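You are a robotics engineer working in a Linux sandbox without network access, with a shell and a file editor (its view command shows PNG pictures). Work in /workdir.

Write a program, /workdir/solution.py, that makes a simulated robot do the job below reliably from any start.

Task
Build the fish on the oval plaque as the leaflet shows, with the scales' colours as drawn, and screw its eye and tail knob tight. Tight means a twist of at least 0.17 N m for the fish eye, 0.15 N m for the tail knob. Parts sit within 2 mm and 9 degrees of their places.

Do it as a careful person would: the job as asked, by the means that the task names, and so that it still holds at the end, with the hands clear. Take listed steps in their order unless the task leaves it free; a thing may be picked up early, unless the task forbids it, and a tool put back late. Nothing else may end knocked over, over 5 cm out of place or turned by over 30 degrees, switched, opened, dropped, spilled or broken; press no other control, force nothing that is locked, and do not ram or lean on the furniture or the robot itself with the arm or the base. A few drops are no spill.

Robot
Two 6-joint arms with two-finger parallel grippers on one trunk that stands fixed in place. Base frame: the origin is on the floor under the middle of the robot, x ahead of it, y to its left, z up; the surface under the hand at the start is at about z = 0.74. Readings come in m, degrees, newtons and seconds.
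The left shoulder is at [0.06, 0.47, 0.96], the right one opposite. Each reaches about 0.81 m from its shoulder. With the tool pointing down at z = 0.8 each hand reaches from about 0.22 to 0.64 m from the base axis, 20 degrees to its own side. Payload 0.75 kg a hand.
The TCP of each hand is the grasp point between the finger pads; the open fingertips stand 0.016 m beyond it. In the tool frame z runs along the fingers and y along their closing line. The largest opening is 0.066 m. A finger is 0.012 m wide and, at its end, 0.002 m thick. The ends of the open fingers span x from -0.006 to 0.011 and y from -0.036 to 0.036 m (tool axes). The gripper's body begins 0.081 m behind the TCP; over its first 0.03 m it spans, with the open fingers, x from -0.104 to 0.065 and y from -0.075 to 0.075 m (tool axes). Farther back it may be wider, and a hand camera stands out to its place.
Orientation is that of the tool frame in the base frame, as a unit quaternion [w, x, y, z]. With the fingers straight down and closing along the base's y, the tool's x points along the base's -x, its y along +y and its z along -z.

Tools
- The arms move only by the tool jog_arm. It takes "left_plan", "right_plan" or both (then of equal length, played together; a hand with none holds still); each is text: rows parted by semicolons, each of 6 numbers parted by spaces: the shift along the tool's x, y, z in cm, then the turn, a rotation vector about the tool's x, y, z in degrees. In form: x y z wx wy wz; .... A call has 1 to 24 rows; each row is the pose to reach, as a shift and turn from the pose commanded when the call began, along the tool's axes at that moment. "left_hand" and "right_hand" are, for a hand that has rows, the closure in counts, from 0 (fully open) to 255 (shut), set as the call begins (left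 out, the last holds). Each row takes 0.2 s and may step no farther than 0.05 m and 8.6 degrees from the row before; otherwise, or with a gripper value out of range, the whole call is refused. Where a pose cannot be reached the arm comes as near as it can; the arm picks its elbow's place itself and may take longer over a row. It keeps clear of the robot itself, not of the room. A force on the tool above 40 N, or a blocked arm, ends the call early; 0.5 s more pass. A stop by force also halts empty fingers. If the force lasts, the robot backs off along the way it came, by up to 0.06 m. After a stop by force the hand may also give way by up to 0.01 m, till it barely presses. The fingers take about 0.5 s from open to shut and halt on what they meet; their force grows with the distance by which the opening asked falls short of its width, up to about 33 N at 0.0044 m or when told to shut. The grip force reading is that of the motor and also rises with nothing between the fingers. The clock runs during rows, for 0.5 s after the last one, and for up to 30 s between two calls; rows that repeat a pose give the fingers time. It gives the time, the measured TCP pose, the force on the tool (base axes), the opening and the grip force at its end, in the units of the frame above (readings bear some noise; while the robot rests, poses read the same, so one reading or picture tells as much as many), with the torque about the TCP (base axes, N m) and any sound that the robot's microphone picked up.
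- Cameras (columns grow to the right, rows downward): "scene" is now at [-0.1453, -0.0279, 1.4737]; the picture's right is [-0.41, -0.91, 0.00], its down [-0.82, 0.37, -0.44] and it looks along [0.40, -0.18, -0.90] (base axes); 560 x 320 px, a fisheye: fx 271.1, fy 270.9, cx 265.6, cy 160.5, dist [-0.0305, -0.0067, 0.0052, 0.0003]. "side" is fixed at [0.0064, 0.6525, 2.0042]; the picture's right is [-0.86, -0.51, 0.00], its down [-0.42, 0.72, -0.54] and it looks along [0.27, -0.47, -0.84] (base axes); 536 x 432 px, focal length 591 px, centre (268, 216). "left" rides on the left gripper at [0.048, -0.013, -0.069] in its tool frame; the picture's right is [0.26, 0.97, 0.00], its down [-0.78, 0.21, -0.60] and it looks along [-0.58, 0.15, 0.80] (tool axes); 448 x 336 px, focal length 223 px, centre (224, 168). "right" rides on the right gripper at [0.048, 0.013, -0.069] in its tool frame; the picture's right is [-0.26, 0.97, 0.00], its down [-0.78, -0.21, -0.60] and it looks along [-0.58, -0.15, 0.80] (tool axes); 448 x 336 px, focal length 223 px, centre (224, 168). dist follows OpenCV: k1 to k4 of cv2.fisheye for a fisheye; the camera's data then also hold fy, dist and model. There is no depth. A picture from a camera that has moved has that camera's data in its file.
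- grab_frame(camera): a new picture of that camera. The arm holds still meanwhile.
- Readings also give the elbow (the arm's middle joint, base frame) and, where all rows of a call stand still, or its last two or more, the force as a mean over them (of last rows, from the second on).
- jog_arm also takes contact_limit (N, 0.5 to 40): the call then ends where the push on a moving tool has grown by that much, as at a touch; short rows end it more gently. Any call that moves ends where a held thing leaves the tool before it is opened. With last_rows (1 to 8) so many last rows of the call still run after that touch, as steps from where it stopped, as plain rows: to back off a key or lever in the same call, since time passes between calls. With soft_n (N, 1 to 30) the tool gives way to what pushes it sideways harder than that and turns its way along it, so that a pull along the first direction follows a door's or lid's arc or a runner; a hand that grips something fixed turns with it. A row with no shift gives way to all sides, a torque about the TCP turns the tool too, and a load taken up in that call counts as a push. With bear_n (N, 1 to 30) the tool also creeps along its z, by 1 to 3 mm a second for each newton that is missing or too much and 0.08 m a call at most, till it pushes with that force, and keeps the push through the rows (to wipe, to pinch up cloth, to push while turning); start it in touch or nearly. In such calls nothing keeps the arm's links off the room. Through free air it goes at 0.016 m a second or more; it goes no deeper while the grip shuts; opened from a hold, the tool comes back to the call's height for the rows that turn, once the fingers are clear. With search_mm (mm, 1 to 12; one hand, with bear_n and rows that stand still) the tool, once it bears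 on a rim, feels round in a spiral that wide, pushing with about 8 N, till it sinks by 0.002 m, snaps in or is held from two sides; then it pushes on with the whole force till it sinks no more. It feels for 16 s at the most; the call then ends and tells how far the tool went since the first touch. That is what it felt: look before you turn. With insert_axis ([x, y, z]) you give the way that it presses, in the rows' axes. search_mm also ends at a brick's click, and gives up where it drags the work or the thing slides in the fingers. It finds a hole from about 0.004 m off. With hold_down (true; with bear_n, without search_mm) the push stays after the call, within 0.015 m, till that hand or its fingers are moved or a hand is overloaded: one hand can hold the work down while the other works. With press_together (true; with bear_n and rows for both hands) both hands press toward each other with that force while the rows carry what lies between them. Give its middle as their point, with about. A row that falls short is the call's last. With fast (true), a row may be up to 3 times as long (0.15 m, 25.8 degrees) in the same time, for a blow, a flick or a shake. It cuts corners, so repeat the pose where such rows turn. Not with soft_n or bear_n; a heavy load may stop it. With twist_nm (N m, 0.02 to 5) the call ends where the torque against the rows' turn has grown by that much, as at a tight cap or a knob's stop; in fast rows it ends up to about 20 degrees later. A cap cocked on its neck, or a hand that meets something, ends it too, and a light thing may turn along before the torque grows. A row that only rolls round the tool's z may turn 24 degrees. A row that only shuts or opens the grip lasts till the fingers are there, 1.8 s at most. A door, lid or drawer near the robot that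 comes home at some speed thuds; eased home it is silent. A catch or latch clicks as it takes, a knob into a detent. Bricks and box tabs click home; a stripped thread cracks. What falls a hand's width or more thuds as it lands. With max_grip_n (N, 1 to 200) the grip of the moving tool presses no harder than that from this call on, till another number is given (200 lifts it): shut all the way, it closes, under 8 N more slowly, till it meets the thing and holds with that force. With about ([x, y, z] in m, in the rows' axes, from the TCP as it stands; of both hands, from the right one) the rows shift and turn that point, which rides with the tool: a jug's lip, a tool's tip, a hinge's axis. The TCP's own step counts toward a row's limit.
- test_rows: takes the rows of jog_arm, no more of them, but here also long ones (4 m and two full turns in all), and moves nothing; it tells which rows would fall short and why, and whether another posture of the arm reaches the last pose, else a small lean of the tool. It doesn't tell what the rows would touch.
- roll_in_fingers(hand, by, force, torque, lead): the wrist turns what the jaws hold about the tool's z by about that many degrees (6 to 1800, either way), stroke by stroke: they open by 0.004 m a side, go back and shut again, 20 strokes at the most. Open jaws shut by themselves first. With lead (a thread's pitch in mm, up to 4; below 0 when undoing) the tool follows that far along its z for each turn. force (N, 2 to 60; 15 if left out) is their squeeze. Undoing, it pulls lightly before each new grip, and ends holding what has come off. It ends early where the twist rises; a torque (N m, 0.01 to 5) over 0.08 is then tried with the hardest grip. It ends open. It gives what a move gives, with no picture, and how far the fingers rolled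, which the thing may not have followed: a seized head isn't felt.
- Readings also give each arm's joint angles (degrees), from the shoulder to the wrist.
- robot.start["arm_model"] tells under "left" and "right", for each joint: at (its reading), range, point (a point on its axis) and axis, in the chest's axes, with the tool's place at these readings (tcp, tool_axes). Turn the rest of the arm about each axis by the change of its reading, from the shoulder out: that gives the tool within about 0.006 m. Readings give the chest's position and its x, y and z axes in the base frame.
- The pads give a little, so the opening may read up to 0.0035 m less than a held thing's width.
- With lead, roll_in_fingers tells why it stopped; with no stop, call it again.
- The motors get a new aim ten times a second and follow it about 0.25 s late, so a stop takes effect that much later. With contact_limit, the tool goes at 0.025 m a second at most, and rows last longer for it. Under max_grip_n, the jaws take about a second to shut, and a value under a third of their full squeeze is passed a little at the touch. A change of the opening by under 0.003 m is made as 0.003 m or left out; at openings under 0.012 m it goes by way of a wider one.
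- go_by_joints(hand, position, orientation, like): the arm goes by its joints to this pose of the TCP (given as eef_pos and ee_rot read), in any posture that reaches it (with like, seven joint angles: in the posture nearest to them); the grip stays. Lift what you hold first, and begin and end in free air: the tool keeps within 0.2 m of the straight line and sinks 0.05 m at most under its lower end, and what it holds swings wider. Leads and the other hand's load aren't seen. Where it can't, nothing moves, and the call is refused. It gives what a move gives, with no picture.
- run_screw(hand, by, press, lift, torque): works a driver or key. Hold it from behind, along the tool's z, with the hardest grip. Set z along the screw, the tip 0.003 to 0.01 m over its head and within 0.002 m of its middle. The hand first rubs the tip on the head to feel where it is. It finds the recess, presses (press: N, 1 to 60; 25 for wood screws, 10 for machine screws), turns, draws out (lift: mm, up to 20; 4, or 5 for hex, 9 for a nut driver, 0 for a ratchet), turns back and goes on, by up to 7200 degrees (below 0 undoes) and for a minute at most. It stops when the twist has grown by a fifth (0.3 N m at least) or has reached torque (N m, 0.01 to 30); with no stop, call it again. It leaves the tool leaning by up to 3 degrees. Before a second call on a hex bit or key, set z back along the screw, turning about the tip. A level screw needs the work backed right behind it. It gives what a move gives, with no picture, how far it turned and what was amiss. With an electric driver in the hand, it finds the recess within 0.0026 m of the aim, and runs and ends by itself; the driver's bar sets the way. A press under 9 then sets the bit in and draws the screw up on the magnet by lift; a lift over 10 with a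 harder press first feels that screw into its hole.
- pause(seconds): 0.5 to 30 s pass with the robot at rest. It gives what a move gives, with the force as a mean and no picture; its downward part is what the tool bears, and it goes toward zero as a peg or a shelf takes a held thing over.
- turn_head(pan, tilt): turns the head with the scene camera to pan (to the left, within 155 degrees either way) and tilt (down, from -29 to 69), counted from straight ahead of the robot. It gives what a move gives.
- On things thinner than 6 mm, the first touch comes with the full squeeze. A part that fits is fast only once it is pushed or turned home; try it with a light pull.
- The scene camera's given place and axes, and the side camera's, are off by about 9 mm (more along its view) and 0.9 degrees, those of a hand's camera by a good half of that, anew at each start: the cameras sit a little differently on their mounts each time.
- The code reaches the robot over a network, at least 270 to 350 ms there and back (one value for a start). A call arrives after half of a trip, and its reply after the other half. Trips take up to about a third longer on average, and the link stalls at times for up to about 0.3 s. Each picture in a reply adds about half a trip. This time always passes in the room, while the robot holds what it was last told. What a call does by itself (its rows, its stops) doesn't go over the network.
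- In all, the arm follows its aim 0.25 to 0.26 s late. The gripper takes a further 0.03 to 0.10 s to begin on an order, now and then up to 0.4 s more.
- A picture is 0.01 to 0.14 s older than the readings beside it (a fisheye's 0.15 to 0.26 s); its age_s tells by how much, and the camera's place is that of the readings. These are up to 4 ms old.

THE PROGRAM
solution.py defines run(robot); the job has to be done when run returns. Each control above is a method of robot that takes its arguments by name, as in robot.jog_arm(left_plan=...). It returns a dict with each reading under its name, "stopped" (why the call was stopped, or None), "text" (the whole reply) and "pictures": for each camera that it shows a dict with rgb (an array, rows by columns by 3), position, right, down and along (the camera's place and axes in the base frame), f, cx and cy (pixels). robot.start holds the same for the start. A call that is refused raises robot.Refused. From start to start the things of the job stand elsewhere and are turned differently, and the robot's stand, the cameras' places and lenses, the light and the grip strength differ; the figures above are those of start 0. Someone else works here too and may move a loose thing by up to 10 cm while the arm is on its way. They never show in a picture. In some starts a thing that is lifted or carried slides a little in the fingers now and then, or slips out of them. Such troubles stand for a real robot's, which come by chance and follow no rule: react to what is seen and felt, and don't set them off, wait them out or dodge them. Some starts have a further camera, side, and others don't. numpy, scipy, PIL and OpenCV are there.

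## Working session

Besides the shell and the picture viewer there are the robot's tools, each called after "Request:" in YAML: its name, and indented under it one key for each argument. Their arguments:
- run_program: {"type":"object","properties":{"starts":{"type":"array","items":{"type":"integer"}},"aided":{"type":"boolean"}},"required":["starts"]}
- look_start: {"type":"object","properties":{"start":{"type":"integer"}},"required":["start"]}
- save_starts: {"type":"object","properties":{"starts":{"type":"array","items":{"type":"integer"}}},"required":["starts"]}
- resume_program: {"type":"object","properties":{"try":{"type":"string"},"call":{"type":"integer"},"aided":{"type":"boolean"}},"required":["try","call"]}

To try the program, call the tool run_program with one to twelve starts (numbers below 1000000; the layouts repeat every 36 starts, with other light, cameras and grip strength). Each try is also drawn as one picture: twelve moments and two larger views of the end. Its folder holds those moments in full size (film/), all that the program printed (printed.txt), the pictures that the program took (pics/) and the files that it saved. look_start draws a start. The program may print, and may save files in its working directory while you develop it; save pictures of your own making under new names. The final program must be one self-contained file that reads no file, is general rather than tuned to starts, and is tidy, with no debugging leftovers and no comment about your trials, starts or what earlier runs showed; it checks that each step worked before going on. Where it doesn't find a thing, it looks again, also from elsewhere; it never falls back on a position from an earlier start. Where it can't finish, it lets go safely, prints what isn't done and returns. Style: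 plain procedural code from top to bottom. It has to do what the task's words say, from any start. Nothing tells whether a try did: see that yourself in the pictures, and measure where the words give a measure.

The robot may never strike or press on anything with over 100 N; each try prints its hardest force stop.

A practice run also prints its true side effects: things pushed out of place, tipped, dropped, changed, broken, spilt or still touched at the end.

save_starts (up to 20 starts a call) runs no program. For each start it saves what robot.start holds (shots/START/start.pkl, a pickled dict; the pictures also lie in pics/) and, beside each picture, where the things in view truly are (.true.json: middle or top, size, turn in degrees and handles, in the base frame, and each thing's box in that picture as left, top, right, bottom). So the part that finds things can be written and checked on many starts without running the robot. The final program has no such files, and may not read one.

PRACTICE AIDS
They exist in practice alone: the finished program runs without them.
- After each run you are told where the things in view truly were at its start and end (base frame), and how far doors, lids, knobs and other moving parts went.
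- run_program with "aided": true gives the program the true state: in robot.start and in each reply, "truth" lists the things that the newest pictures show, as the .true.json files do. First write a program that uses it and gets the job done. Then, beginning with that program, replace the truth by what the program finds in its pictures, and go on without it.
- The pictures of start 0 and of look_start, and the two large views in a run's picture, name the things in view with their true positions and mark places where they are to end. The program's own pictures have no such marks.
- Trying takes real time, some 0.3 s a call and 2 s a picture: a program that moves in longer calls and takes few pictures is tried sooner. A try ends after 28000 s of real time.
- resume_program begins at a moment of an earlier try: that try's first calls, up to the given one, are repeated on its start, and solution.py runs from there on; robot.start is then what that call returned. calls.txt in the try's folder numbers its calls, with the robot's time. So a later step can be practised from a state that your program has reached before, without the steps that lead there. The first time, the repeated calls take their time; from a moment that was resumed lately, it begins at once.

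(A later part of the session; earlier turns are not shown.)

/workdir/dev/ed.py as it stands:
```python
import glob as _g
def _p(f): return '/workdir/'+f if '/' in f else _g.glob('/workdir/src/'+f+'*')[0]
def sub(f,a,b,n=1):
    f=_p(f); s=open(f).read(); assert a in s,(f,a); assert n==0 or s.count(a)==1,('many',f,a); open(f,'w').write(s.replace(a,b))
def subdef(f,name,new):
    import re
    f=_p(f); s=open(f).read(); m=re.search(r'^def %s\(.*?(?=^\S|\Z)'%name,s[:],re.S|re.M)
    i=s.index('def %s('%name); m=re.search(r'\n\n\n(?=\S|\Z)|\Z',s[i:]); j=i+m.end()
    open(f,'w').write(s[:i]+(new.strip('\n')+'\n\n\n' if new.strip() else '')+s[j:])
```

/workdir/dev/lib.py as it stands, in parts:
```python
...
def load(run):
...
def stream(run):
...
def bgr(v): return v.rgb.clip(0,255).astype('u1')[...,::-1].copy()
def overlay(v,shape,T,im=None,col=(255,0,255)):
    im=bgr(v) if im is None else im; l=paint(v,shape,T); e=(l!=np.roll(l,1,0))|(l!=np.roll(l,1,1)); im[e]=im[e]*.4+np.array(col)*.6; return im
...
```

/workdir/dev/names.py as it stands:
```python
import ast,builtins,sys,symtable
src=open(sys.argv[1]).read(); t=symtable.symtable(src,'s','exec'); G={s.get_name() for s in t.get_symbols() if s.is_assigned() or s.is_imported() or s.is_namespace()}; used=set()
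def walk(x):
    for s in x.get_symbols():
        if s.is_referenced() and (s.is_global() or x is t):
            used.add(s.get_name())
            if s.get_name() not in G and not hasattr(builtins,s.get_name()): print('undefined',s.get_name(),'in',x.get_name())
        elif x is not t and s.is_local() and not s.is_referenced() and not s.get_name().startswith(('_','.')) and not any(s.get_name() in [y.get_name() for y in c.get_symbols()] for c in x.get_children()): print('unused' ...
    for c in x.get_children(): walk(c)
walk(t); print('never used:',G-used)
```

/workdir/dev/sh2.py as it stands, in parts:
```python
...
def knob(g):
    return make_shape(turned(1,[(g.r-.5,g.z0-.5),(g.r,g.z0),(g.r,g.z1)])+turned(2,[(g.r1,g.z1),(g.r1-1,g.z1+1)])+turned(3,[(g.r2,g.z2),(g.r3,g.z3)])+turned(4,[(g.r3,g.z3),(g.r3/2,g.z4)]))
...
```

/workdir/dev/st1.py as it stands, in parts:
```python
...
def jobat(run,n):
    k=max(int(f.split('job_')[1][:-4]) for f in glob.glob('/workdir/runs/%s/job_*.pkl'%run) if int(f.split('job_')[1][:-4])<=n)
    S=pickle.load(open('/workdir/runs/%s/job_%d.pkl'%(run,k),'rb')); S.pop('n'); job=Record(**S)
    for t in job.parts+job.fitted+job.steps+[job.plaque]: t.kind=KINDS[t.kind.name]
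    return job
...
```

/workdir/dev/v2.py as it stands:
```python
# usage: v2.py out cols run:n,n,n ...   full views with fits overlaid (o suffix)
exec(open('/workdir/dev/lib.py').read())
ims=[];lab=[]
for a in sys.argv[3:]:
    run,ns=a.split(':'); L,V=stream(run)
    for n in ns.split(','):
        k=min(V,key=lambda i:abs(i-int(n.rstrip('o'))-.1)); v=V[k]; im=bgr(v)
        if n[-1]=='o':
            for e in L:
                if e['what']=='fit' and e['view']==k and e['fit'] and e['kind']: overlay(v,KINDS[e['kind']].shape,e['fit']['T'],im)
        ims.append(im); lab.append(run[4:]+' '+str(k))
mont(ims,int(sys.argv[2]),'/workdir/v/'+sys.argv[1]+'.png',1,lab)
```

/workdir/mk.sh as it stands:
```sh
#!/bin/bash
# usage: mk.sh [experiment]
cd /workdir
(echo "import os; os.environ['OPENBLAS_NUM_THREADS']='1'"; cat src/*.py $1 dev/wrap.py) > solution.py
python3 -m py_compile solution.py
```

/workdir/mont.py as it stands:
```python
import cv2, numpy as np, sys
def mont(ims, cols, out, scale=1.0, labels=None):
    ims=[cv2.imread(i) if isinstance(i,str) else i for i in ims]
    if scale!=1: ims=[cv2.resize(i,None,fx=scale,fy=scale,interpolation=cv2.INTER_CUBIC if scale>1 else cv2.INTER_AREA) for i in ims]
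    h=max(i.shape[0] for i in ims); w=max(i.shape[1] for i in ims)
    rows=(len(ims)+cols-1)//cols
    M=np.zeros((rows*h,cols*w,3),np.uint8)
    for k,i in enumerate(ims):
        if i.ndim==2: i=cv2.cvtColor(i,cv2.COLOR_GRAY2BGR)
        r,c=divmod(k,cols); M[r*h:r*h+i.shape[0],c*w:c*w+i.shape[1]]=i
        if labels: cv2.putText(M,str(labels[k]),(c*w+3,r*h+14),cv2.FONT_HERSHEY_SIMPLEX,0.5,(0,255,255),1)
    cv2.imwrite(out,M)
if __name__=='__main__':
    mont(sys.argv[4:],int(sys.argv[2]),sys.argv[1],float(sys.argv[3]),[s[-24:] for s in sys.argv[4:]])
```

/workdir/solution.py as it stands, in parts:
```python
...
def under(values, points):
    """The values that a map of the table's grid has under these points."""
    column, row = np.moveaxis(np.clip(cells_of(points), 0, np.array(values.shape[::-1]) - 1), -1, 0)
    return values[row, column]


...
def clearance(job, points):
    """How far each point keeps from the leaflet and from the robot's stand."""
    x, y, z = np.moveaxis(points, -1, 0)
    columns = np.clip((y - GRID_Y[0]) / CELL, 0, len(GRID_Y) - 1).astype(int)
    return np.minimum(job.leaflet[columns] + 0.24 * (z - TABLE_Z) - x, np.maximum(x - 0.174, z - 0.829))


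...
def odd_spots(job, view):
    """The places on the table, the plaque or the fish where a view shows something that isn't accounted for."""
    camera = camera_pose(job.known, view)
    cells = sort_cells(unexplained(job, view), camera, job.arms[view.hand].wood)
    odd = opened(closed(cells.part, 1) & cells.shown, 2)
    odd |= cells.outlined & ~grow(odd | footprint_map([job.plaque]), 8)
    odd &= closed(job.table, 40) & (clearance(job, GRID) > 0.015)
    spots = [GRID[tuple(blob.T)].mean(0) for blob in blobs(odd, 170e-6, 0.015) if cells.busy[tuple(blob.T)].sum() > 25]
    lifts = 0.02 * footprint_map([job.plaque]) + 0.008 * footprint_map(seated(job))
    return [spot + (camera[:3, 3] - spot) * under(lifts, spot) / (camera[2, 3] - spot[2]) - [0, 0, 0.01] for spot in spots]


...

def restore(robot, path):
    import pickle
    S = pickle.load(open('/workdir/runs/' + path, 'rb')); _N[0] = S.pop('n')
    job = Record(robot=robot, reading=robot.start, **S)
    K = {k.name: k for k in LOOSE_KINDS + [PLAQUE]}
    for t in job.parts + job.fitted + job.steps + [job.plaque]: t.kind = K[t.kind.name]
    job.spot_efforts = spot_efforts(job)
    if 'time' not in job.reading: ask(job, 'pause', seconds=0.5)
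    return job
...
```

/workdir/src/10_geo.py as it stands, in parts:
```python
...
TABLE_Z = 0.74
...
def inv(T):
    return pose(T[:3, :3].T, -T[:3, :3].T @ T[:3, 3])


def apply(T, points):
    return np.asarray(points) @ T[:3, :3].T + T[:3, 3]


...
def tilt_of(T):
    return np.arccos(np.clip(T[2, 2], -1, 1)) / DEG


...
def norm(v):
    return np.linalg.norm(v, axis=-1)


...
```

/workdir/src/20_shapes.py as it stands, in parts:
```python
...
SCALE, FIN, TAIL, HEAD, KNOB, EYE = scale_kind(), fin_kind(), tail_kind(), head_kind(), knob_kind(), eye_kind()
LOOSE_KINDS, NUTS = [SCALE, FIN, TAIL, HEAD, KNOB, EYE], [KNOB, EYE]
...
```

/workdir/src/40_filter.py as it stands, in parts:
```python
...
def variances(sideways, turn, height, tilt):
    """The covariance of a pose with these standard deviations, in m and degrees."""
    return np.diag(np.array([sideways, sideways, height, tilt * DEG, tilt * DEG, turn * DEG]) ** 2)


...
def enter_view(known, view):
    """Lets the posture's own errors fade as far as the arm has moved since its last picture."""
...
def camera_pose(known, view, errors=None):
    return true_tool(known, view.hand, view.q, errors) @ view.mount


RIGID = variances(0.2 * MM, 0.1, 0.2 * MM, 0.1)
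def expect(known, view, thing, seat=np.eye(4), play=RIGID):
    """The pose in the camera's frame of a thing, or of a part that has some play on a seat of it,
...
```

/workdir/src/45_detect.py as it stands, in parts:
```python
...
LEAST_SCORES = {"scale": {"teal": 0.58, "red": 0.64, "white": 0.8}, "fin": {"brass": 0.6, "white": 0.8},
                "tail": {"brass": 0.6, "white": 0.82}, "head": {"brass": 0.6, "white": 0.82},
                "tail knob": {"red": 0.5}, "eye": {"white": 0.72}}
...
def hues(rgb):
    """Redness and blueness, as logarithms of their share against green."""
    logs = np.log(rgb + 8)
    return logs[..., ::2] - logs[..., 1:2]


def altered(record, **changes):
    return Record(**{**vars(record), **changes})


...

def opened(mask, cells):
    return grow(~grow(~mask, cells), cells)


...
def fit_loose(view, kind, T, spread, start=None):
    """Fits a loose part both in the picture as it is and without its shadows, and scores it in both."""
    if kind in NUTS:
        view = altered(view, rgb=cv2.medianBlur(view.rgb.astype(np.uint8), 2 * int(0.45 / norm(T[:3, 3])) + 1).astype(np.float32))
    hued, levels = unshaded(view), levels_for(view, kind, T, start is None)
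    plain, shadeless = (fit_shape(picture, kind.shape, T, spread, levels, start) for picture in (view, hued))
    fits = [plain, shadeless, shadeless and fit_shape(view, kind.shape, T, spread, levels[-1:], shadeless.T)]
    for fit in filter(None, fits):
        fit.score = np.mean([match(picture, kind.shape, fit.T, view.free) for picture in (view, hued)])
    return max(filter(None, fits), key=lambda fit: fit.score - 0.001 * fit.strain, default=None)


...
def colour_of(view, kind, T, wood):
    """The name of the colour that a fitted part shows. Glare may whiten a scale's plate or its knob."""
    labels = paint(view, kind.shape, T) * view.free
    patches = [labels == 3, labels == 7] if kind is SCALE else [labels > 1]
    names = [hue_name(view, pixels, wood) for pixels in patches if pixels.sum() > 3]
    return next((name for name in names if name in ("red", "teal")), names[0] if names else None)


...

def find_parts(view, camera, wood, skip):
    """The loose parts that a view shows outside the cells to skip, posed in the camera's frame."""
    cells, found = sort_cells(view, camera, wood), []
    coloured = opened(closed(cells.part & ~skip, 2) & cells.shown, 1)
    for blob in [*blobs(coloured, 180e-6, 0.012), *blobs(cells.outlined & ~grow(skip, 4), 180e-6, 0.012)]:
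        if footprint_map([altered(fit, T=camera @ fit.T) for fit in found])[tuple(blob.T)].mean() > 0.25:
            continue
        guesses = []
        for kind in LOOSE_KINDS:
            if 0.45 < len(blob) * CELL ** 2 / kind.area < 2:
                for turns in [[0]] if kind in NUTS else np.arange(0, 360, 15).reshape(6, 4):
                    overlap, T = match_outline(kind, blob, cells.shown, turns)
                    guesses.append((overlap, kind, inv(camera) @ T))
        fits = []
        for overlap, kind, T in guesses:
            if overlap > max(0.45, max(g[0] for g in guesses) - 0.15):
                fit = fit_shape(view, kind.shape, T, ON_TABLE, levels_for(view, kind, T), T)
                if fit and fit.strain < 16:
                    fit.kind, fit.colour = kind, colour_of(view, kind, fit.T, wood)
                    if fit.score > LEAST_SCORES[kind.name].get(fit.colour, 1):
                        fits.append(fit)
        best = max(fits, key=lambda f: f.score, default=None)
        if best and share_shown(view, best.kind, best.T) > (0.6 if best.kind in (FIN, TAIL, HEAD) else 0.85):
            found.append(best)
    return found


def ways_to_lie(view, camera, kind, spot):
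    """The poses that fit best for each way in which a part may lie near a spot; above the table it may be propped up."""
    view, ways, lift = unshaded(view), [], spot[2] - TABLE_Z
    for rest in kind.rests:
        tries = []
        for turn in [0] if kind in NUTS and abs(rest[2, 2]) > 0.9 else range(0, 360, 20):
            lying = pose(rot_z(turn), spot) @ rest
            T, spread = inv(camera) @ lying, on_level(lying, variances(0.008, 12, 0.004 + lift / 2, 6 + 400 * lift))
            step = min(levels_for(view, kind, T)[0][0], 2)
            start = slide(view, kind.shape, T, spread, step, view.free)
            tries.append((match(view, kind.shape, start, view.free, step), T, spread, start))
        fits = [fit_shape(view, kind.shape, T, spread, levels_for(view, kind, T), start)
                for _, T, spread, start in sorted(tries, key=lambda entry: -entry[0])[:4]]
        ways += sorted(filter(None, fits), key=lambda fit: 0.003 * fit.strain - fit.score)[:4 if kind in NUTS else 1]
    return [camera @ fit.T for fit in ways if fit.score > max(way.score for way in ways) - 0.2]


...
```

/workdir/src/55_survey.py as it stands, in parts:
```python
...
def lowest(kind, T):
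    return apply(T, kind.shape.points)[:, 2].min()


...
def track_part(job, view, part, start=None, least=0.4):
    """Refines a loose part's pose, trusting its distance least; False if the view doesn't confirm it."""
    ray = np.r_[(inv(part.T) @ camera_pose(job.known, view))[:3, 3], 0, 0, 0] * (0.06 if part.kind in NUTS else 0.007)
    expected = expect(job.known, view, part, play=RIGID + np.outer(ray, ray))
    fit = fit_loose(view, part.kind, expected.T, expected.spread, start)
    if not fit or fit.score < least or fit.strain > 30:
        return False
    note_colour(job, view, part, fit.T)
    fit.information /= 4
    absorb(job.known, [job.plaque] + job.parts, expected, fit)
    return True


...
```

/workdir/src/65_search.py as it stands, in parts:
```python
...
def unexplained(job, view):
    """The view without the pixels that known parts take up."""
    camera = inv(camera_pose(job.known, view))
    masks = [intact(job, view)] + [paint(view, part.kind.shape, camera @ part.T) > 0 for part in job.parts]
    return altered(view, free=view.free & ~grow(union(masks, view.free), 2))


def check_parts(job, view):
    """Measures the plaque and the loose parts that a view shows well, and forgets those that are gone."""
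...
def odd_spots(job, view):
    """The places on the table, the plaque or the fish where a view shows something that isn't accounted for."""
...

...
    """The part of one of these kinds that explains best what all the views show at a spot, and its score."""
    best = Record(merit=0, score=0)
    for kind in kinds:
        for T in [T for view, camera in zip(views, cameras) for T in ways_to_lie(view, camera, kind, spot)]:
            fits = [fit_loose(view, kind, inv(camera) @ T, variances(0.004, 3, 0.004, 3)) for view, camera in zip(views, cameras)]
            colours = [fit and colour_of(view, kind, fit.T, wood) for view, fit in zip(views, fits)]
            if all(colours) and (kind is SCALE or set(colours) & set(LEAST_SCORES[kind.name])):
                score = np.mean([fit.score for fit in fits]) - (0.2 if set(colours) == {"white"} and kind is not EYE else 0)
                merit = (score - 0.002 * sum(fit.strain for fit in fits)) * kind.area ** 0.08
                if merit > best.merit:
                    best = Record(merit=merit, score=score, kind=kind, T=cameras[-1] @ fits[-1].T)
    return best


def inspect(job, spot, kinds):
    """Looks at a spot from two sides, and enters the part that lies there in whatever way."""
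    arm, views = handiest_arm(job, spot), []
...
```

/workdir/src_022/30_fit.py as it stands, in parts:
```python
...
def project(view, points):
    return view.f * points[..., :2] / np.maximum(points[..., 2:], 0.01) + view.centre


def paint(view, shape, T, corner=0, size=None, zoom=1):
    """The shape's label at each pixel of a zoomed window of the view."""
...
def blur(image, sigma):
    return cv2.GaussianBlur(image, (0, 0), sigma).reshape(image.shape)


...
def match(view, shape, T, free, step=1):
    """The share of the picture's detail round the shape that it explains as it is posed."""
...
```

```bash
cd /workdir; for r in 025_start55 026_start52 027_start53; do echo == $r; grep -a -E '!|=====|SEARCH|TRUE|DROPPED|BAD|NOT |MOVED|STOPPED|TWISTS|CATCH' runs/$r/dbg.txt | sed 's/array//; s/  */ /g' | cut -c1-125 | head -42; done
```

```text
== 025_start55
498 TRIAL! red scale
498 DROPPED red scale
507 INSPECT! [ 0.4 -0.38] 0.56 ('scale', 8, ([ 0.39, -0.38, 0.77]))
507 TRUE [('red fish scale', [0.388, -0.389, 0.78], 8, -91.0)]
507 ===== white scale [ 0.39 -0.38] right 0.0 pitch 8 False t 911.5
517 REST! [ 0.53 -0.44] tilt 0 fall 0
533 INSPECT! [ 0.53 -0.44] 0.87 ('scale', 1, ([ 0.53, -0.44, 0.74]))
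533 ===== red scale [ 0.53 -0.44] right 0.4 pitch 0 False t 970.5
556 ===== head [ 0.3 -0.57] right 0.0 pitch 0 False t 1014.5
592 TRIAL! tail knob
592 DROPPED tail knob
601 INSPECT! [ 0.34 -0.35] 0.43 ('tail knob', 78, ([ 0.36, -0.35, 0.82]))
605 INSPECT! [ 0.36 -0.28] 0.44 ('tail knob', 13, ([ 0.38, -0.27, 0.81]))
609 INSPECT! [ 0.41 -0.34] 0.00 0
613 INSPECT! [ 0.42 -0.36] 0.36 ('tail knob', 84, ([ 0.43, -0.36, 0.78]))
620 INSPECT! [ 0.35 -0.34] 0.33 ('tail knob', 79, ([ 0.33, -0.34, 0.79]))
624 INSPECT! [ 0.4 -0.37] 0.00 0
628 INSPECT! [ 0.43 -0.36] 0.00 0
635 INSPECT! [ 0.34 -0.35] 0.28 ('tail knob', 87, ([ 0.33, -0.34, 0.79]))
639 INSPECT! [ 0.38 -0.29] 0.51 ('tail knob', 3, ([ 0.37, -0.29, 0.77]))
639 TRUE []
639 ===== tail knob [ 0.37 -0.29] right 0.2 pitch 0 False t 1214.7
641 MOVED
648 INSPECT! [ 0.34 -0.36] 0.41 ('tail knob', 87, ([ 0.35, -0.37, 0.8 ]))
652 INSPECT! [ 0.39 -0.45] 0.00 0
659 INSPECT! [ 0.35 -0.34] 0.30 ('tail knob', 86, ([ 0.34, -0.31, 0.8 ]))
666 INSPECT! [ 0.19 -0.15] 0.00 0
671 INSPECT! [ 0.34 -0.22] 0.00 0
677 INSPECT! [ 0.34 -0.35] 0.42 ('tail knob', 8, ([ 0.34, -0.36, 0.79]))
677 SEARCH tail knob
683 INSPECT! [ 0.35 -0.34] 0.29 ('tail knob', 98, ([ 0.34, -0.33, 0.79]))
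689 INSPECT! [ 0.31 -0.36] 0.41 ('tail knob', 98, ([ 0.32, -0.33, 0.81]))
693 INSPECT! [ 0.35 -0.34] 0.40 ('tail knob', 87, ([ 0.37, -0.35, 0.8 ]))
697 INSPECT! [ 0.39 -0.44] 0.00 0
701 INSPECT! [ 0.42 -0.36] 0.00 0
717 INSPECT! [ 0.44 -0.17] 0.51 ('tail knob', 88, ([ 0.42, -0.16, 0.75]))
717 ===== tail knob [ 0.42 -0.16] right 5.1 pitch 60 False t 1437.1
730 NOT SEEN
740 SEARCH tail knob
746 INSPECT! [ 0.29 -0.29] 0.46 ('tail knob', 2, ([ 0.29, -0.29, 0.76]))
746 ===== tail knob [ 0.29 -0.29] right 0.5 pitch 12 False t 1497.7
754 BAD GRIP
== 026_start52
512 NOT SEEN
513 ===== red scale [ 0.41 -0.06] right 0.0 pitch 0 False t 892.8
537 ===== head [ 0.27 -0.54] right 1.0 pitch 0 False t 934.2
574 TRIAL! tail knob
574 DROPPED tail knob
583 INSPECT! [ 0.37 -0.32] 0.37 ('tail knob', 78, ([ 0.38, -0.31, 0.8 ]))
589 INSPECT! [ 0.37 -0.32] 0.47 ('tail knob', 92, ([ 0.37, -0.35, 0.77]))
589 TRUE []
589 ===== tail knob [ 0.37 -0.35] right 10.4 pitch 44 False t 1034.0
591 NOT SEEN
599 INSPECT! [ 0.37 -0.32] 0.40 ('tail knob', 76, ([ 0.38, -0.31, 0.8 ]))
605 INSPECT! [ 0.36 -0.32] 0.42 ('tail knob', 15, ([ 0.36, -0.33, 0.82]))
609 INSPECT! [ 0.43 -0.32] 0.00 0
616 INSPECT! [ 0.35 -0.32] 0.51 ('tail knob', 82, ([ 0.36, -0.29, 0.79]))
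616 ===== tail knob [ 0.36 -0.29] right 4.1 pitch 68 False t 1107.3
618 NOT SEEN
625 INSPECT! [ 0.35 -0.32] 0.50 ('tail knob', 76, ([ 0.34, -0.32, 0.8 ]))
625 ===== tail knob [ 0.34 -0.32] right 1.6 pitch 40 False t 1128.1
627 NOT SEEN
634 INSPECT! [ 0.31 -0.32] 0.59 ('tail knob', 88, ([ 0.3 , -0.28, 0.77]))
634 ===== tail knob [ 0.3 -0.28] right 11.4 pitch 92 False t 1149.0
644 BAD GRIP
653 INSPECT! [ 0.35 -0.33] 0.47 ('tail knob', 85, ([ 0.35, -0.33, 0.8 ]))
653 ===== tail knob [ 0.34 -0.33] right 2.3 pitch 36 False t 1181.9
655 NOT SEEN
662 INSPECT! [ 0.37 -0.32] 0.39 ('tail knob', 75, ([ 0.37, -0.3 , 0.79]))
666 INSPECT! [ 0.31 -0.32] 0.25 ('tail knob', 98, ([ 0.3 , -0.32, 0.79]))
670 INSPECT! [ 0.43 -0.33] 0.00 0
677 INSPECT! [ 0.37 -0.32] 0.41 ('tail knob', 76, ([ 0.37, -0.3 , 0.79]))
684 INSPECT! [ 0.35 -0.32] 0.48 ('tail knob', 73, ([ 0.36, -0.34, 0.81]))
684 SEARCH tail knob
686 GONE! tail knob [ 0.36 -0.34]
690 INSPECT! [ 0.39 -0.4 ] 0.54 ('tail knob', 85, ([ 0.4 , -0.4 , 0.82]))
694 INSPECT! [ 0.36 -0.32] 0.35 ('tail knob', 174, ([ 0.38, -0.32, 0.81]))
700 INSPECT! [ 0.37 -0.32] 0.45 ('tail knob', 93, ([ 0.36, -0.33, 0.81]))
700 ===== tail knob [ 0.4 -0.39] right 1.9 pitch 40 False t 1312.1
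702 MOVED
705 GONE! tail knob [ 0.36 -0.33]
709 INSPECT! [ 0.36 -0.32] 0.35 ('tail knob', 170, ([ 0.38, -0.32, 0.81]))
715 INSPECT! [ 0.37 -0.32] 0.35 ('tail knob', 177, ([ 0.38, -0.32, 0.8 ]))
719 INSPECT! [ 0.43 -0.33] 0.00 0
726 INSPECT! [ 0.37 -0.32] 0.38 ('tail knob', 87, ([ 0.37, -0.32, 0.81]))
== 027_start53
577 ===== red scale [ 0.37 -0. ] right 0.0 pitch 0 False t 1045.2
601 ===== head [ 0.36 -0.51] right 0.0 pitch 0 False t 1086.9
637 TRIAL! tail knob
637 DROPPED tail knob
646 INSPECT! [ 0.36 -0.16] 0.49 ('tail knob', 91, ([ 0.35, -0.15, 0.77]))
646 TRUE []
646 ===== tail knob [ 0.35 -0.15] right 8.7 pitch 60 False t 1172.5
660 REST! [ 0.37 -0.02] tilt 15 fall 0
676 INSPECT! [ 0.37 -0.02] 0.73 ('tail knob', 5, ([ 0.37, -0.02, 0.74]))
676 ===== tail knob [ 0.37 -0.02] right -0.7 pitch 0 False t 1226.8
695 CATCH [-1.75 0.44 1.94 3.64 3.65 83.31] [2.6, 2.2, 4.0]
741 STOPPED jog_arm stopped in row 3 (right hand): the torque grew by the amount asked; the commanded pose is now the measure
761 TWISTS [ 0. 0.05 0.02 -0.02 -0.02 -0.05 -0.06 -0.02 0.07 0.17 0.21 0.21 0.22 0.24]
778 TRIAL! eye
778 DROPPED eye
787 INSPECT! [ 0.43 -0.24] 0.48 ('eye', 15, ([ 0.43, -0.25, 0.78]))
787 TRUE []
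787 ===== eye [ 0.43 -0.25] right 0.2 pitch 16 False t 1454.9
798 REST! [ 0.57 -0.36] tilt 0 fall 0
802 STOPPED jog_arm stopped in row 7 (right hand): the held thing left the tool; the commanded pose is now the measured one
817 INSPECT! [ 0.6 -0.36] 0.88 ('eye', 0, ([ 0.6 , -0.36, 0.74]))
817 ===== eye [ 0.6 -0.36] right 6.5 pitch 32 [ 0.55 -0.4 ] t 1513.1
833 ===== eye [ 0.55 -0.4 ] right -0.7 pitch 0 False t 1541.3
852 CATCH [-0.92 0.63 4.37 -0.05 -0.08 79.52] [1.1, -0.9, 14.6]
900 STOPPED jog_arm stopped in row 4 (right hand): the torque grew by the amount asked; the commanded pose is now the measure
920 TWISTS [ 0. 0.07 0.04 -0.01 0.03 0.01 0.01 0. -0.1 -0.09 0. 0.1 0.18 0.24]
```

```bash
cd /workdir && tail -qn1 runs/024_start*/printed.txt | tr '\n' ';'; python3 dev/v2.py a 3 025_start55:597,599,601,603 026_start52:578,581,583,587,589; uptime
```

```text
real 3074 s, cpu 247 s;real 2572 s, cpu 174 s;real 2840 s, cpu 232 s;real 2571 s, cpu 202 s;real 2104 s, cpu 192 s;real 3094 s, cpu 277 s;real 2493 s, cpu 181 s;real 2209 s, cpu 177 s;real 2530 s, cpu 178 s;real 4816 s, cpu 593 s;real 2236 s, cpu 169 s;real 2699 s, cpu 243 s; 18:45:28 up  9:44,  0 users,  load average: 0.08, 0.03, 0.01
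```

View /workdir/v/a.png

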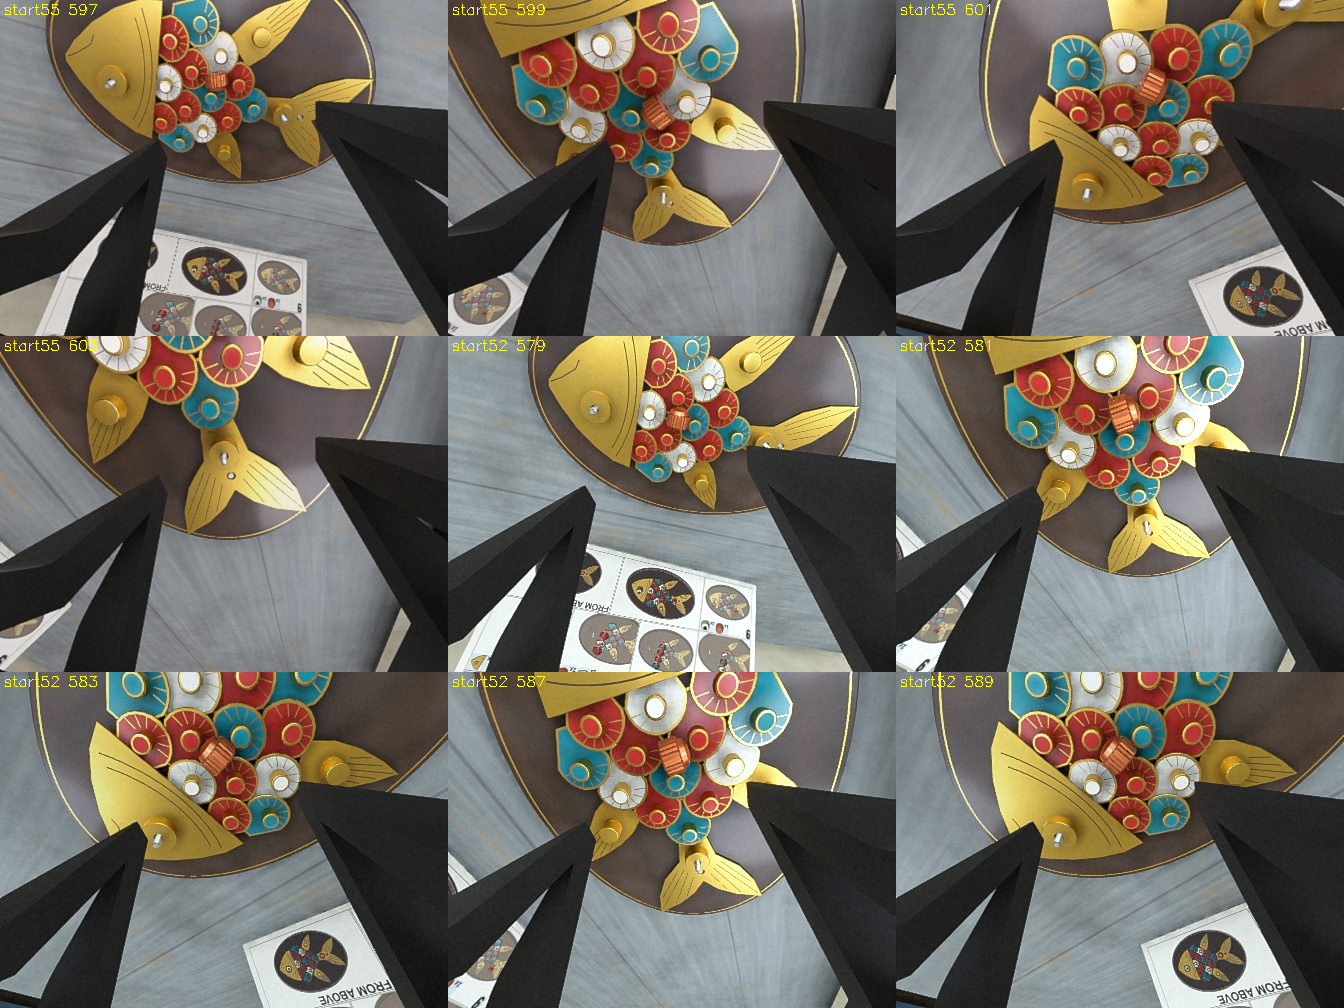

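```bash
cd /workdir && cat > /tmp/e.py <<'E'
exec(open('/workdir/dev/ed.py').read())
subdef('65','identify','''
def identify(views, cameras, spot, kinds, wood):
    """The part of one of these kinds that explains best what all the views show at a spot, and its score."""
    best = Record(merit=0, score=0)
    for kind, first in product(kinds, range(len(views))):
        for T in ways_to_lie(views[first], cameras[first], kind, spot):
            spread = variances(0.003, 3, 0.003, 3) + along_ray(T, cameras[first], 0.02 + 1.5 * (spot[2] - TABLE_Z))
            fits = [fit_loose(view, kind, inv(camera) @ T, spread) for view, camera in zip(views, cameras)]
            colours = [fit and colour_of(view, kind, fit.T, wood) for view, fit in zip(views, fits)]
            if all(colours) and (kind is SCALE or set(colours) & set(LEAST_SCORES[kind.name])):
                score = np.mean([fit.score * trust(view, kind, fit.T) for view, fit in zip(views, fits)])
                score -= 0.2 if set(colours) == {"white"} and kind is not EYE else 0
                merit = (score - 0.002 * sum(fit.strain for fit in fits)) * kind.area ** 0.08
                if merit > best.merit:
                    best = Record(merit=merit, score=score, kind=kind, T=cameras[first - 1] @ fits[first - 1].T)
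    return best
''')
sub('45','''def find_parts(''','''def trust(view, kind, T):
    """How much a fit's score counts: less if much of the part is masked."""
    pixels = paint(view, kind.shape, T) > 0
    return min(1, (pixels & view.free).sum() / (pixels.sum() + 1) / (0.9 if kind in (SCALE, *NUTS) else 0.5))


def along_ray(T, camera, share):
    """The covariance of a pose whose distance from the camera is in doubt by this share."""
    ray = np.r_[(inv(T) @ camera)[:3, 3], 0, 0, 0] * share
    return np.outer(ray, ray)


def find_parts(''')
sub('45','tries.append((match(view, kind.shape, start, view.free, step), T','tries.append((match(view, kind.shape, start, view.free, step) * trust(view, kind, start), T')
sub('45','''        ways += sorted(filter''','''        for fit in filter(None, fits):
            fit.score *= trust(view, kind, fit.T)
        ways += sorted(filter''')
sub('55','''    ray = np.r_[(inv(part.T) @ camera_pose(job.known, view))[:3, 3], 0, 0, 0] * (0.06 if part.kind in NUTS else 0.007)
    expected = expect(job.known, view, part, play=RIGID + np.outer(ray, ray))
''','''    play = RIGID + along_ray(part.T, camera_pose(job.known, view), 0.06 if part.kind in NUTS else 0.007)
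    expected = expect(job.known, view, part, play=play)
''')
E
python3 /tmp/e.py; cat > dev/id2.py <<'E'
import sys; A=sys.argv[1:]; __name__='x'; exec(open('/workdir/dev/st1.py').read())
def dbg(*a): pass
ims=[];lab=[]
for a in A:
    run,ns=a.split(':'); L,V=stream(run); ks=sorted(V)
    for n in ns.split(','):
        kind={'k':KNOB,'e':EYE,'s':SCALE,'h':HEAD}[n[-1]]; i=ks.index(int(n[:-1])); job=jobat(run,ks[i]+3); job.parts=[p for p in job.parts if p.kind is not kind]
        vs=[V[k] for k in ks[i-2:i+1]]
        for v in vs: enter_view(job.known,v); check_parts(job,v)
        aim=apply(camera_pose(job.known,vs[2]),np.array([0,-.36,.93])*.16)
        spots=odd_spots(job,vs[0]); spot=min(spots,key=lambda s:norm(s-aim),default=aim)
        if norm(spot-aim)>.04: spot=np.r_[aim[:2],TABLE_Z+.028]
        t=time.time(); us=[unexplained(job,v) for v in vs[1:]]; C=[camera_pose(job.known,v) for v in us]
        b=identify(us,C,spot,[kind],job.arms['right'].wood)
        print(run,n,len(spots),spot*1e3,'%.2f'%b.score,b.score and (int(tilt_of(b.T)),apply(b.T,[0,0,.007])*1e3),'%.0fs'%(time.time()-t))
        for u,c in zip(us,C):
            im=bgr(u); im[~u.free]//=2
            if b.score: overlay(u,kind.shape,inv(c)@b.T,im,(0,255,0))
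            x,y=project(u,apply(inv(c),spot)).astype(int); im=cv2.getRectSubPix(im,(130,130),(float(x),float(y))); ims.append(cv2.resize(im,(200,200))); lab.append(run[9:]+' '+n)
mont(ims,6,'/workdir/v/a.png',1,lab)
E
python3 dev/id2.py 025_start55:507s,601k,605k,620k,639k 026_start52:583k,589k 027_start53:646k,787e
```

```text
025_start55 507s 2 [ 394.68 -384.34  768.  ] 0.56 (9, array([ 393.85, -382.07,  775.68])) 8s
025_start55 601k 4 [ 355.29 -337.29  768.  ] 0.24 (88, array([ 359.45, -340.3 ,  747.17])) 2s
025_start55 605k 3 [ 363.42 -284.77  768.  ] 0.28 (75, array([ 383.72, -281.  ,  791.95])) 3s
025_start55 620k 2 [ 347.27 -342.42  768.  ] 0.35 (18, array([ 349.96, -364.16,  769.91])) 3s
025_start55 639k 3 [ 359.87 -290.73  768.  ] 0.00 0 2s
026_start52 583k 3 [ 372.   -320.46  768.  ] 0.29 (2, array([ 365.78, -320.14,  782.7 ])) 2s
026_start52 589k 1 [ 365.72 -320.15  768.  ] 0.31 (78, array([ 381.91, -321.99,  794.78])) 3s
027_start53 646k 5 [ 355.63 -158.34  760.  ] 0.49 (89, array([ 357.21, -157.8 ,  764.9 ])) 3s
027_start53 787e 6 [ 455.41 -249.87  768.  ] 0.26 (173, array([ 451.64, -259.08,  799.68])) 3s
```

View /workdir/v/a.png

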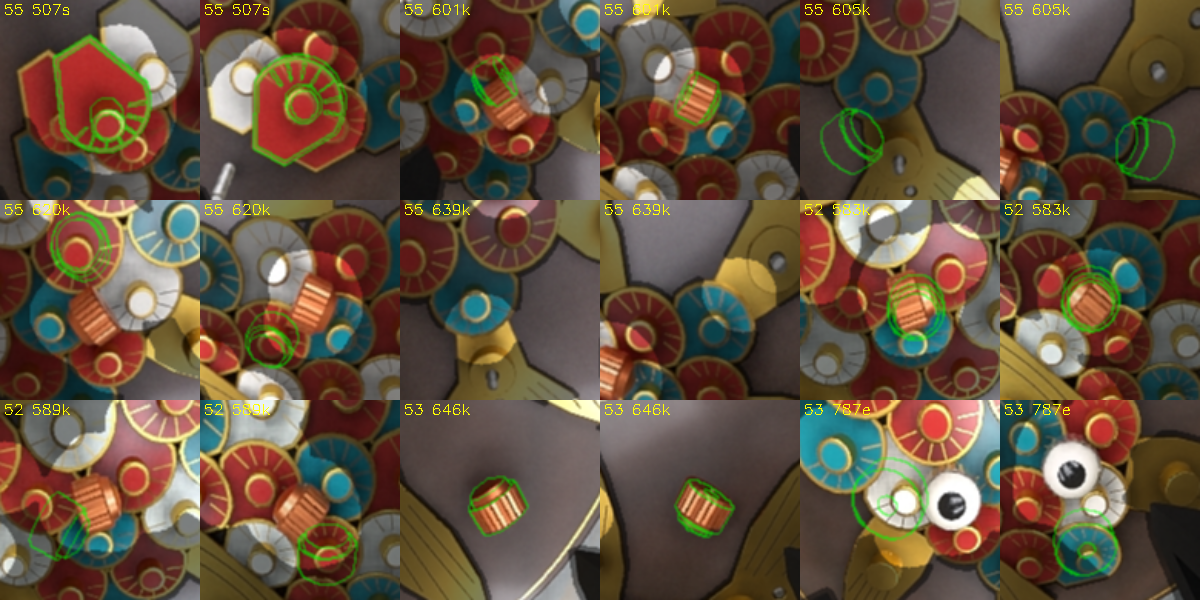

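```bash
cd /workdir && cp -r src /tmp/src_before_copper && cat > /tmp/e.py <<'E'
exec(open('/workdir/dev/ed.py').read())
sub('45','''def opened(''','''def coppery(view):
    """The view with all that lacks the tail knob's hue faded to black."""
    likeness = np.exp(-(norm(hues(blur(view.rgb, 1.2)) - [0.6, -0.45]) / 0.3) ** 4)
    return altered(view, rgb=cv2.medianBlur((255 * likeness).astype(np.uint8), 7)[..., None] * np.float32([0.8, 0.44, 0.28]))


def opened(''')
sub('65','''    for kind, first in product(kinds, range(len(views))):
''','''    for kind, first in product(kinds, range(len(cameras))):
        views = [coppery(view) if kind is KNOB and spot[2] > TABLE_Z + 0.01 else view for view in pictures]
''')
sub('65','def identify(views,','def identify(pictures,')
E
python3 /tmp/e.py; sed -i 's/if norm(spot-aim)>.04/if norm((spot-aim)[:2])>.018/' dev/id2.py; python3 dev/id2.py 025_start55:601k,605k,620k,635k,639k 026_start52:583k,589k 027_start53:646k,787e
```

```text
025_start55 601k 4 [ 336.57 -351.76  768.  ] 0.77 (81, array([ 349.51, -338.57,  781.33])) 2s
025_start55 605k 3 [ 363.42 -284.77  768.  ] 0.14 (11, array([ 355.25, -299.43,  794.47])) 1s
025_start55 620k 2 [ 347.27 -342.42  768.  ] 0.76 (85, array([ 349.84, -338.63,  779.91])) 3s
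025_start55 635k 2 [ 336.97 -353.92  768.  ] 0.76 (80, array([ 351.14, -338.68,  777.27])) 2s
025_start55 639k 3 [ 359.87 -290.73  768.  ] 0.36 (91, array([ 355.32, -304.05,  824.66])) 2s
026_start52 583k 3 [ 372.   -320.46  768.  ] 0.61 (97, array([ 367.76, -322.48,  778.61])) 3s
026_start52 589k 1 [ 365.72 -320.15  768.  ] 0.64 (96, array([ 368.24, -321.9 ,  776.04])) 3s
027_start53 646k 5 [ 355.63 -158.34  760.  ] 0.84 (92, array([ 357.15, -157.07,  762.93])) 2s
027_start53 787e 6 [ 432.09 -245.03  768.  ] 0.47 (17, array([ 432.17, -245.33,  784.73])) 3s
```

View /workdir/v/a.png

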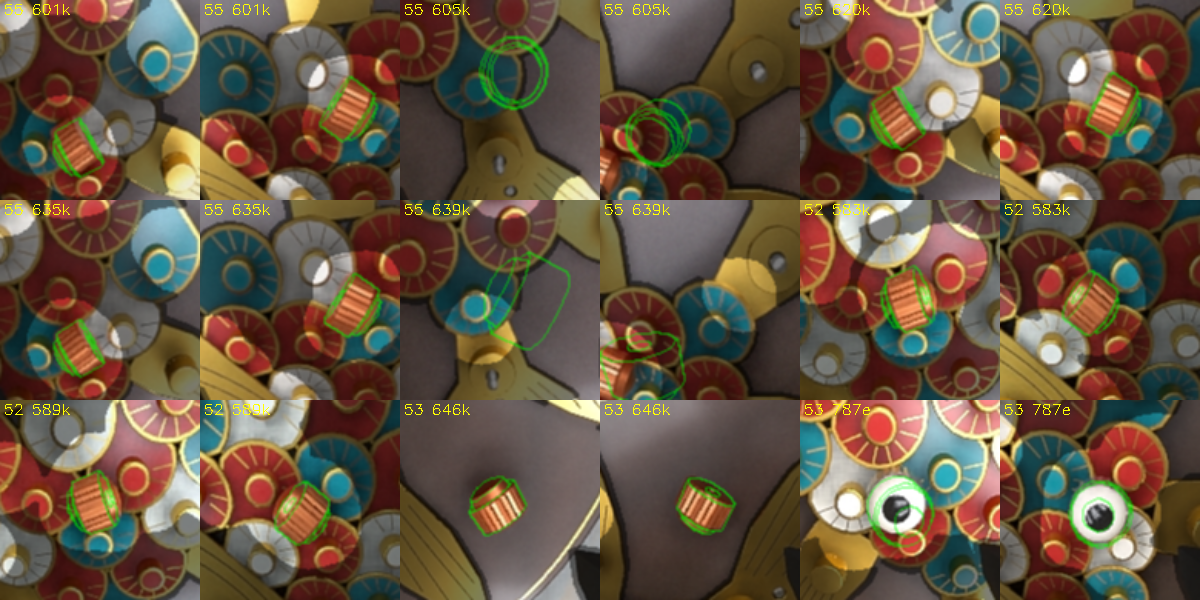

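```bash
cd /workdir && cat > /tmp/e.py <<'E'
exec(open('/workdir/dev/ed.py').read())
subdef('45','coppery','''
def singled_out(view, kind, z):
    """The view in which a part that lies at this height shows best: on the plaque only its hue tells the tail knob."""
    if kind is not KNOB or z < TABLE_Z + 0.01:
        return view
    copper = np.exp(-(norm(hues(blur(view.rgb, 1.2)) - [0.6, -0.45]) / 0.3) ** 4)
    return altered(view, rgb=cv2.medianBlur((255 * copper).astype(np.uint8), 7)[..., None] * np.float32([0.8, 0.44, 0.28]))
''')
sub('65','[coppery(view) if kind is KNOB and spot[2] > TABLE_Z + 0.01 else view for view in pictures]','[singled_out(picture, kind, spot[2]) for picture in pictures]')
sub('55','fit = fit_loose(view, part.kind,','fit = fit_loose(singled_out(view, part.kind, lowest(part.kind, part.T)), part.kind,')
E
python3 /tmp/e.py; cat > /tmp/c.py <<'E'
exec(open('/workdir/dev/lib.py').read())
import re
ims=[];lab=[]
for n in (40,41,46,2,9,14,20,27,54):
    run='024_start%d'%n; L,V=stream(run)
    es=[e for e in L if e['what']=='fit' and e['who']=='pose_on_seat' and e['kind']=='tail knob' and e['fit']]
    e=es[-1]; v=V[e['view']]; x,y=project(v,e['fit']['T'][:3,3]) if n!=40 else (130,145)
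    im=np.vstack([cv2.getRectSubPix(bgr(u),(130,110),(float(x),float(y+10))) for u in (v,singled_out(v,KNOB,1))]); ims.append(im); lab.append(str(n))
mont(ims,9,'/workdir/v/a.png',1,lab)
E
python3 /tmp/c.py
```

```text
(no output)
```

View /workdir/v/a.png

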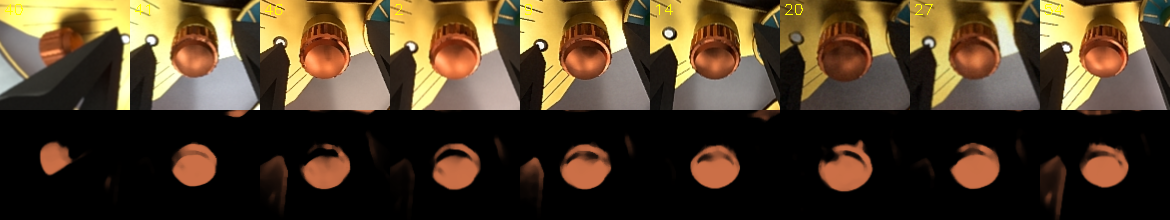

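```bash
cd /workdir && python3 - <<'E'
exec(open('/workdir/dev/ed.py').read())
sub('45','np.exp(-(norm(hues(blur(view.rgb, 1.2)) - [0.6, -0.45]) / 0.3) ** 4)','np.exp(-(norm(hues(blur(view.rgb, 1.2)) - [0.66, -0.52]) / 0.35) ** 4)')
E
python3 dev/id2.py 025_start55:601k,605k,620k,635k,639k 026_start52:583k,589k 027_start53:646k; cat dev/id1.py
```

```text
025_start55 601k 4 [ 336.57 -351.76  768.  ] 0.68 (81, array([ 349.6 , -338.13,  781.11])) 3s
025_start55 605k 3 [ 363.42 -284.77  768.  ] 0.00 0 1s
025_start55 620k 2 [ 347.27 -342.42  768.  ] 0.72 (81, array([ 351.77, -337.4 ,  774.98])) 2s
025_start55 635k 2 [ 336.97 -353.92  768.  ] 0.69 (81, array([ 351.03, -338.84,  778.49])) 3s
025_start55 639k 3 [ 359.87 -290.73  768.  ] 0.00 0 2s
026_start52 583k 3 [ 372.   -320.46  768.  ] 0.56 (98, array([ 367.37, -323.35,  781.15])) 2s
026_start52 589k 1 [ 365.72 -320.15  768.  ] 0.59 (97, array([ 367.37, -323.61,  780.91])) 2s
027_start53 646k 5 [ 355.63 -158.34  760.  ] 0.83 (90, array([ 356.99, -156.85,  762.15])) 2s
exec(open('/workdir/dev/lib.py').read())
D=pickle.load(open('cache/ident.pk','rb')); t=time.time(); S=[]
for d in D[int(sys.argv[1])::2]:
    if d['lab'][1]in(0,1,2) and d['lab'][0]=='scale' and int(d['id'].split(':')[1])%3: continue
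    vs=[altered(v,rgb=v.rgb.astype('f4')) for v in d['views']]
    b=identify(vs,[v.C for v in vs],d['spot'],0,[SCALE,FIN,KNOB,EYE] if d['lab'][1]<0 else [KINDS.get(d['lab'][0],SCALE)],d['wood'])
    ok=b.score and b.kind.name==d['lab'][0] and abs(tilt_of(b.T)-d['lab'][1])<7
    S.append(b.score)
    if not ok or b.score<.6: print(d['id'],d['lab'],*d['old'],'->','%.2f'%b.score,b.score and (b.kind.name,int(tilt_of(b.T)),b.colours),flush=True)
print(len(S),(time.time()-t)/len(S))
```

```bash
cd /workdir && sed -i "s/d\['spot'\],0,/np.r_[d['spot'][:2],TABLE_Z],/; s/,b.colours//" dev/id1.py && (timeout 560 python3 dev/id1.py 0 > /tmp/i0.txt 2>&1 & timeout 560 python3 dev/id1.py 1 > /tmp/i1.txt 2>&1; wait); cat /tmp/i0.txt /tmp/i1.txt | grep -v -- '-1) .*-> 0.[0-3]' | cut -c1-130 | head -50
```

```text
36:151 ('?tail knob', -1) 0.68 tail knob 89 -> 0.73 ('tail knob', 89)
36:194 ('?eye', -1) 0.64 eye 86 -> 0.74 ('eye', 86)
36:334 ('fin', 166) 0.47 fin 165 -> 0.52 ('fin', 165)
42:91 ('?tail knob', -1) 0.56 tail knob 87 -> 0.64 ('tail knob', 88)
42:223 ('scale', 142) 0.78 scale 1 -> 0.81 ('scale', 0)
42:382 ('?eye', -1) 0.58 eye 89 -> 0.53 ('eye', 92)
42:414 ('?eye', -1) 0.57 eye 90 -> 0.51 ('eye', 86)
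42:442 ('?eye', -1) 0.56 eye 90 -> 0.55 ('eye', 80)
43:185 ('?tail knob', -1) 0.79 tail knob 3 -> 0.83 ('tail knob', 3)
44:274 ('?eye', -1) 0.92 eye 178 -> 0.93 ('eye', 178)
44:422 ('?red scale', -1) 0.68 fin 110 -> 0.56 ('eye', 97)
44:436 ('?red scale', -1) 0.66 scale 139 -> 0.57 ('eye', 95)
36:176 ('?tail knob', -1) 0.74 tail knob 4 -> 0.78 ('tail knob', 5)
36:324 ('fin', 166) 0.47 fin 165 -> 0.51 ('fin', 166)
36:344 ('fin', 166) 0.47 fin 166 -> 0.51 ('fin', 166)
37:198 ('scale', 138) 0.64 scale 139 -> 0.77 ('scale', 0)
37:259 ('?tail knob', -1) 0.69 tail knob 5 -> 0.76 ('tail knob', 3)
42:66 ('?tail knob', -1) 0.85 tail knob 176 -> 0.90 ('tail knob', 179)
42:120 ('?tail knob', -1) 0.77 tail knob 4 -> 0.81 ('tail knob', 5)
42:211 ('scale', 142) 0.54 scale 145 -> 0.58 ('scale', 146)
42:368 ('?eye', -1) 0.55 eye 90 -> 0.56 ('eye', 87)
42:396 ('?eye', -1) 0.57 eye 89 -> 0.55 ('eye', 82)
42:428 ('?eye', -1) 0.54 eye 89 -> 0.56 ('eye', 79)
44:312 ('fin', 153) 0.56 eye 92 -> 0.42 ('fin', 161)
47:142 ('?eye', -1) 0.43 eye 87 -> 0.50 ('eye', 86)
47:202 ('?fin', -1) 0.44 eye 87 -> 0.52 ('eye', 86)
47:231 ('?tail knob', -1) 0.54 tail knob 91 -> 0.53 ('eye', 89)
```

```bash
cd /workdir && cat > /tmp/c.py <<'E'
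exec(open('/workdir/dev/lib.py').read())
D=pickle.load(open('cache/ident.pk','rb')); O={}
s=open('/workdir/solution.py').read(); exec(s[:s.index('def restore')],O); ims=[];lab=[]
for d in D:
    if d['id'] not in ('37:198','42:223','44:422','44:436','47:231'): continue
    vs=[altered(v,rgb=v.rgb.astype('f4')) for v in d['views']]; k=KNOB if 'knob' in d['lab'][0] else SCALE
    for f,kk in ((O['identify'],O['KNOB' if k is KNOB else 'SCALE']),(identify,k)):
        b=f(vs,[v.C for v in vs],np.r_[d['spot'][:2],TABLE_Z],[kk],d['wood']); print(d['id'],'%.2f'%b.score,b.score and (int(tilt_of(b.T)),(b.T[:2,3]-d['spot'][:2])*1e3))
    for u in vs:
        im=bgr(u); im[~u.free]//=2
        if b.score: overlay(u,k.shape,inv(u.C)@b.T,im,(0,255,0))
        x,y=project(u,apply(inv(u.C),d['spot'])); ims.append(cv2.getRectSubPix(im,(130,130),(float(x),float(y)))); lab.append(d['id'])
mont(ims,10,'/workdir/v/a.png',1,lab)
E
python3 /tmp/c.py
```

```text
37:198 0.77 (0, array([-19.52, -21.74]))
37:198 0.77 (0, array([-18.52, -21.77]))
42:223 0.81 (0, array([-18.69,   2.46]))
42:223 0.81 (0, array([-19.24,   1.85]))
44:422 0.45 (141, array([21.12, -2.84]))
44:422 0.44 (140, array([14.88, -3.36]))
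44:436 0.45 (138, array([21.17, -6.88]))
44:436 0.43 (139, array([13.72, -3.85]))
47:231 0.00 0
47:231 0.00 0
```

View /workdir/v/a.png

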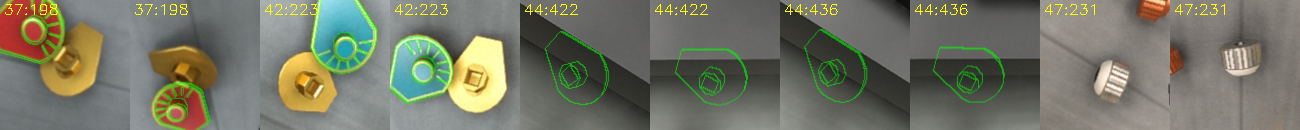

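```bash
cd /workdir && python3 - <<'E'
exec(open('/workdir/dev/ed.py').read())
sub('65','''    return [spot + (camera[:3, 3] - spot) * under(lifts, spot) / (camera[2, 3] - spot[2]) - [0, 0, 0.01] for spot in spots]
''','''    return [spot + (camera[:3, 3] - spot) * under(lifts, spot) / (camera[2, 3] - spot[2]) - [0, 0, 0.01]
            for spot in spots if clearance(job, spot) > 0.022]
''')
sub('65','GRID[tuple(blob.T)].mean(0) for','GRID[tuple(blob.T)].mean(0, float) for')
E
./mk.sh; python3 dev/names.py solution.py | grep -v unused; grep -n "heading" src/10_geo.py; python3 dev/id2.py 025_start55:507s 027_start53:646k 024_start9:638h,394s
```

```text
never used: {'_cp', 'heading'}
91:def tool_axes(heading, pitch=0, roll=0):
92:    """Fingers down, leaning by pitch toward the heading; with no roll the camera trails."""
93:    return rot_z(heading) @ rot([0, -pitch * DEG, 0]) @ np.diag([-1., 1, -1]) @ rot_z(-roll)
025_start55 507s 2 [ 394.68 -384.34  768.  ] 0.56 (7, array([ 393.58, -383.47,  775.21])) 7s
027_start53 646k 5 [ 355.63 -158.34  760.  ] 0.83 (89, array([ 357.16, -157.26,  763.32])) 2s
024_start9 638h 3 [ 327.51 -426.32  760.  ] 0.67 (20, array([ 319.45, -431.43,  775.52])) 9s
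024_start9 394s 7 [316.49   9.74 740.  ] 0.63 (146, array([315.71,  12.57, 755.93])) 8s
```

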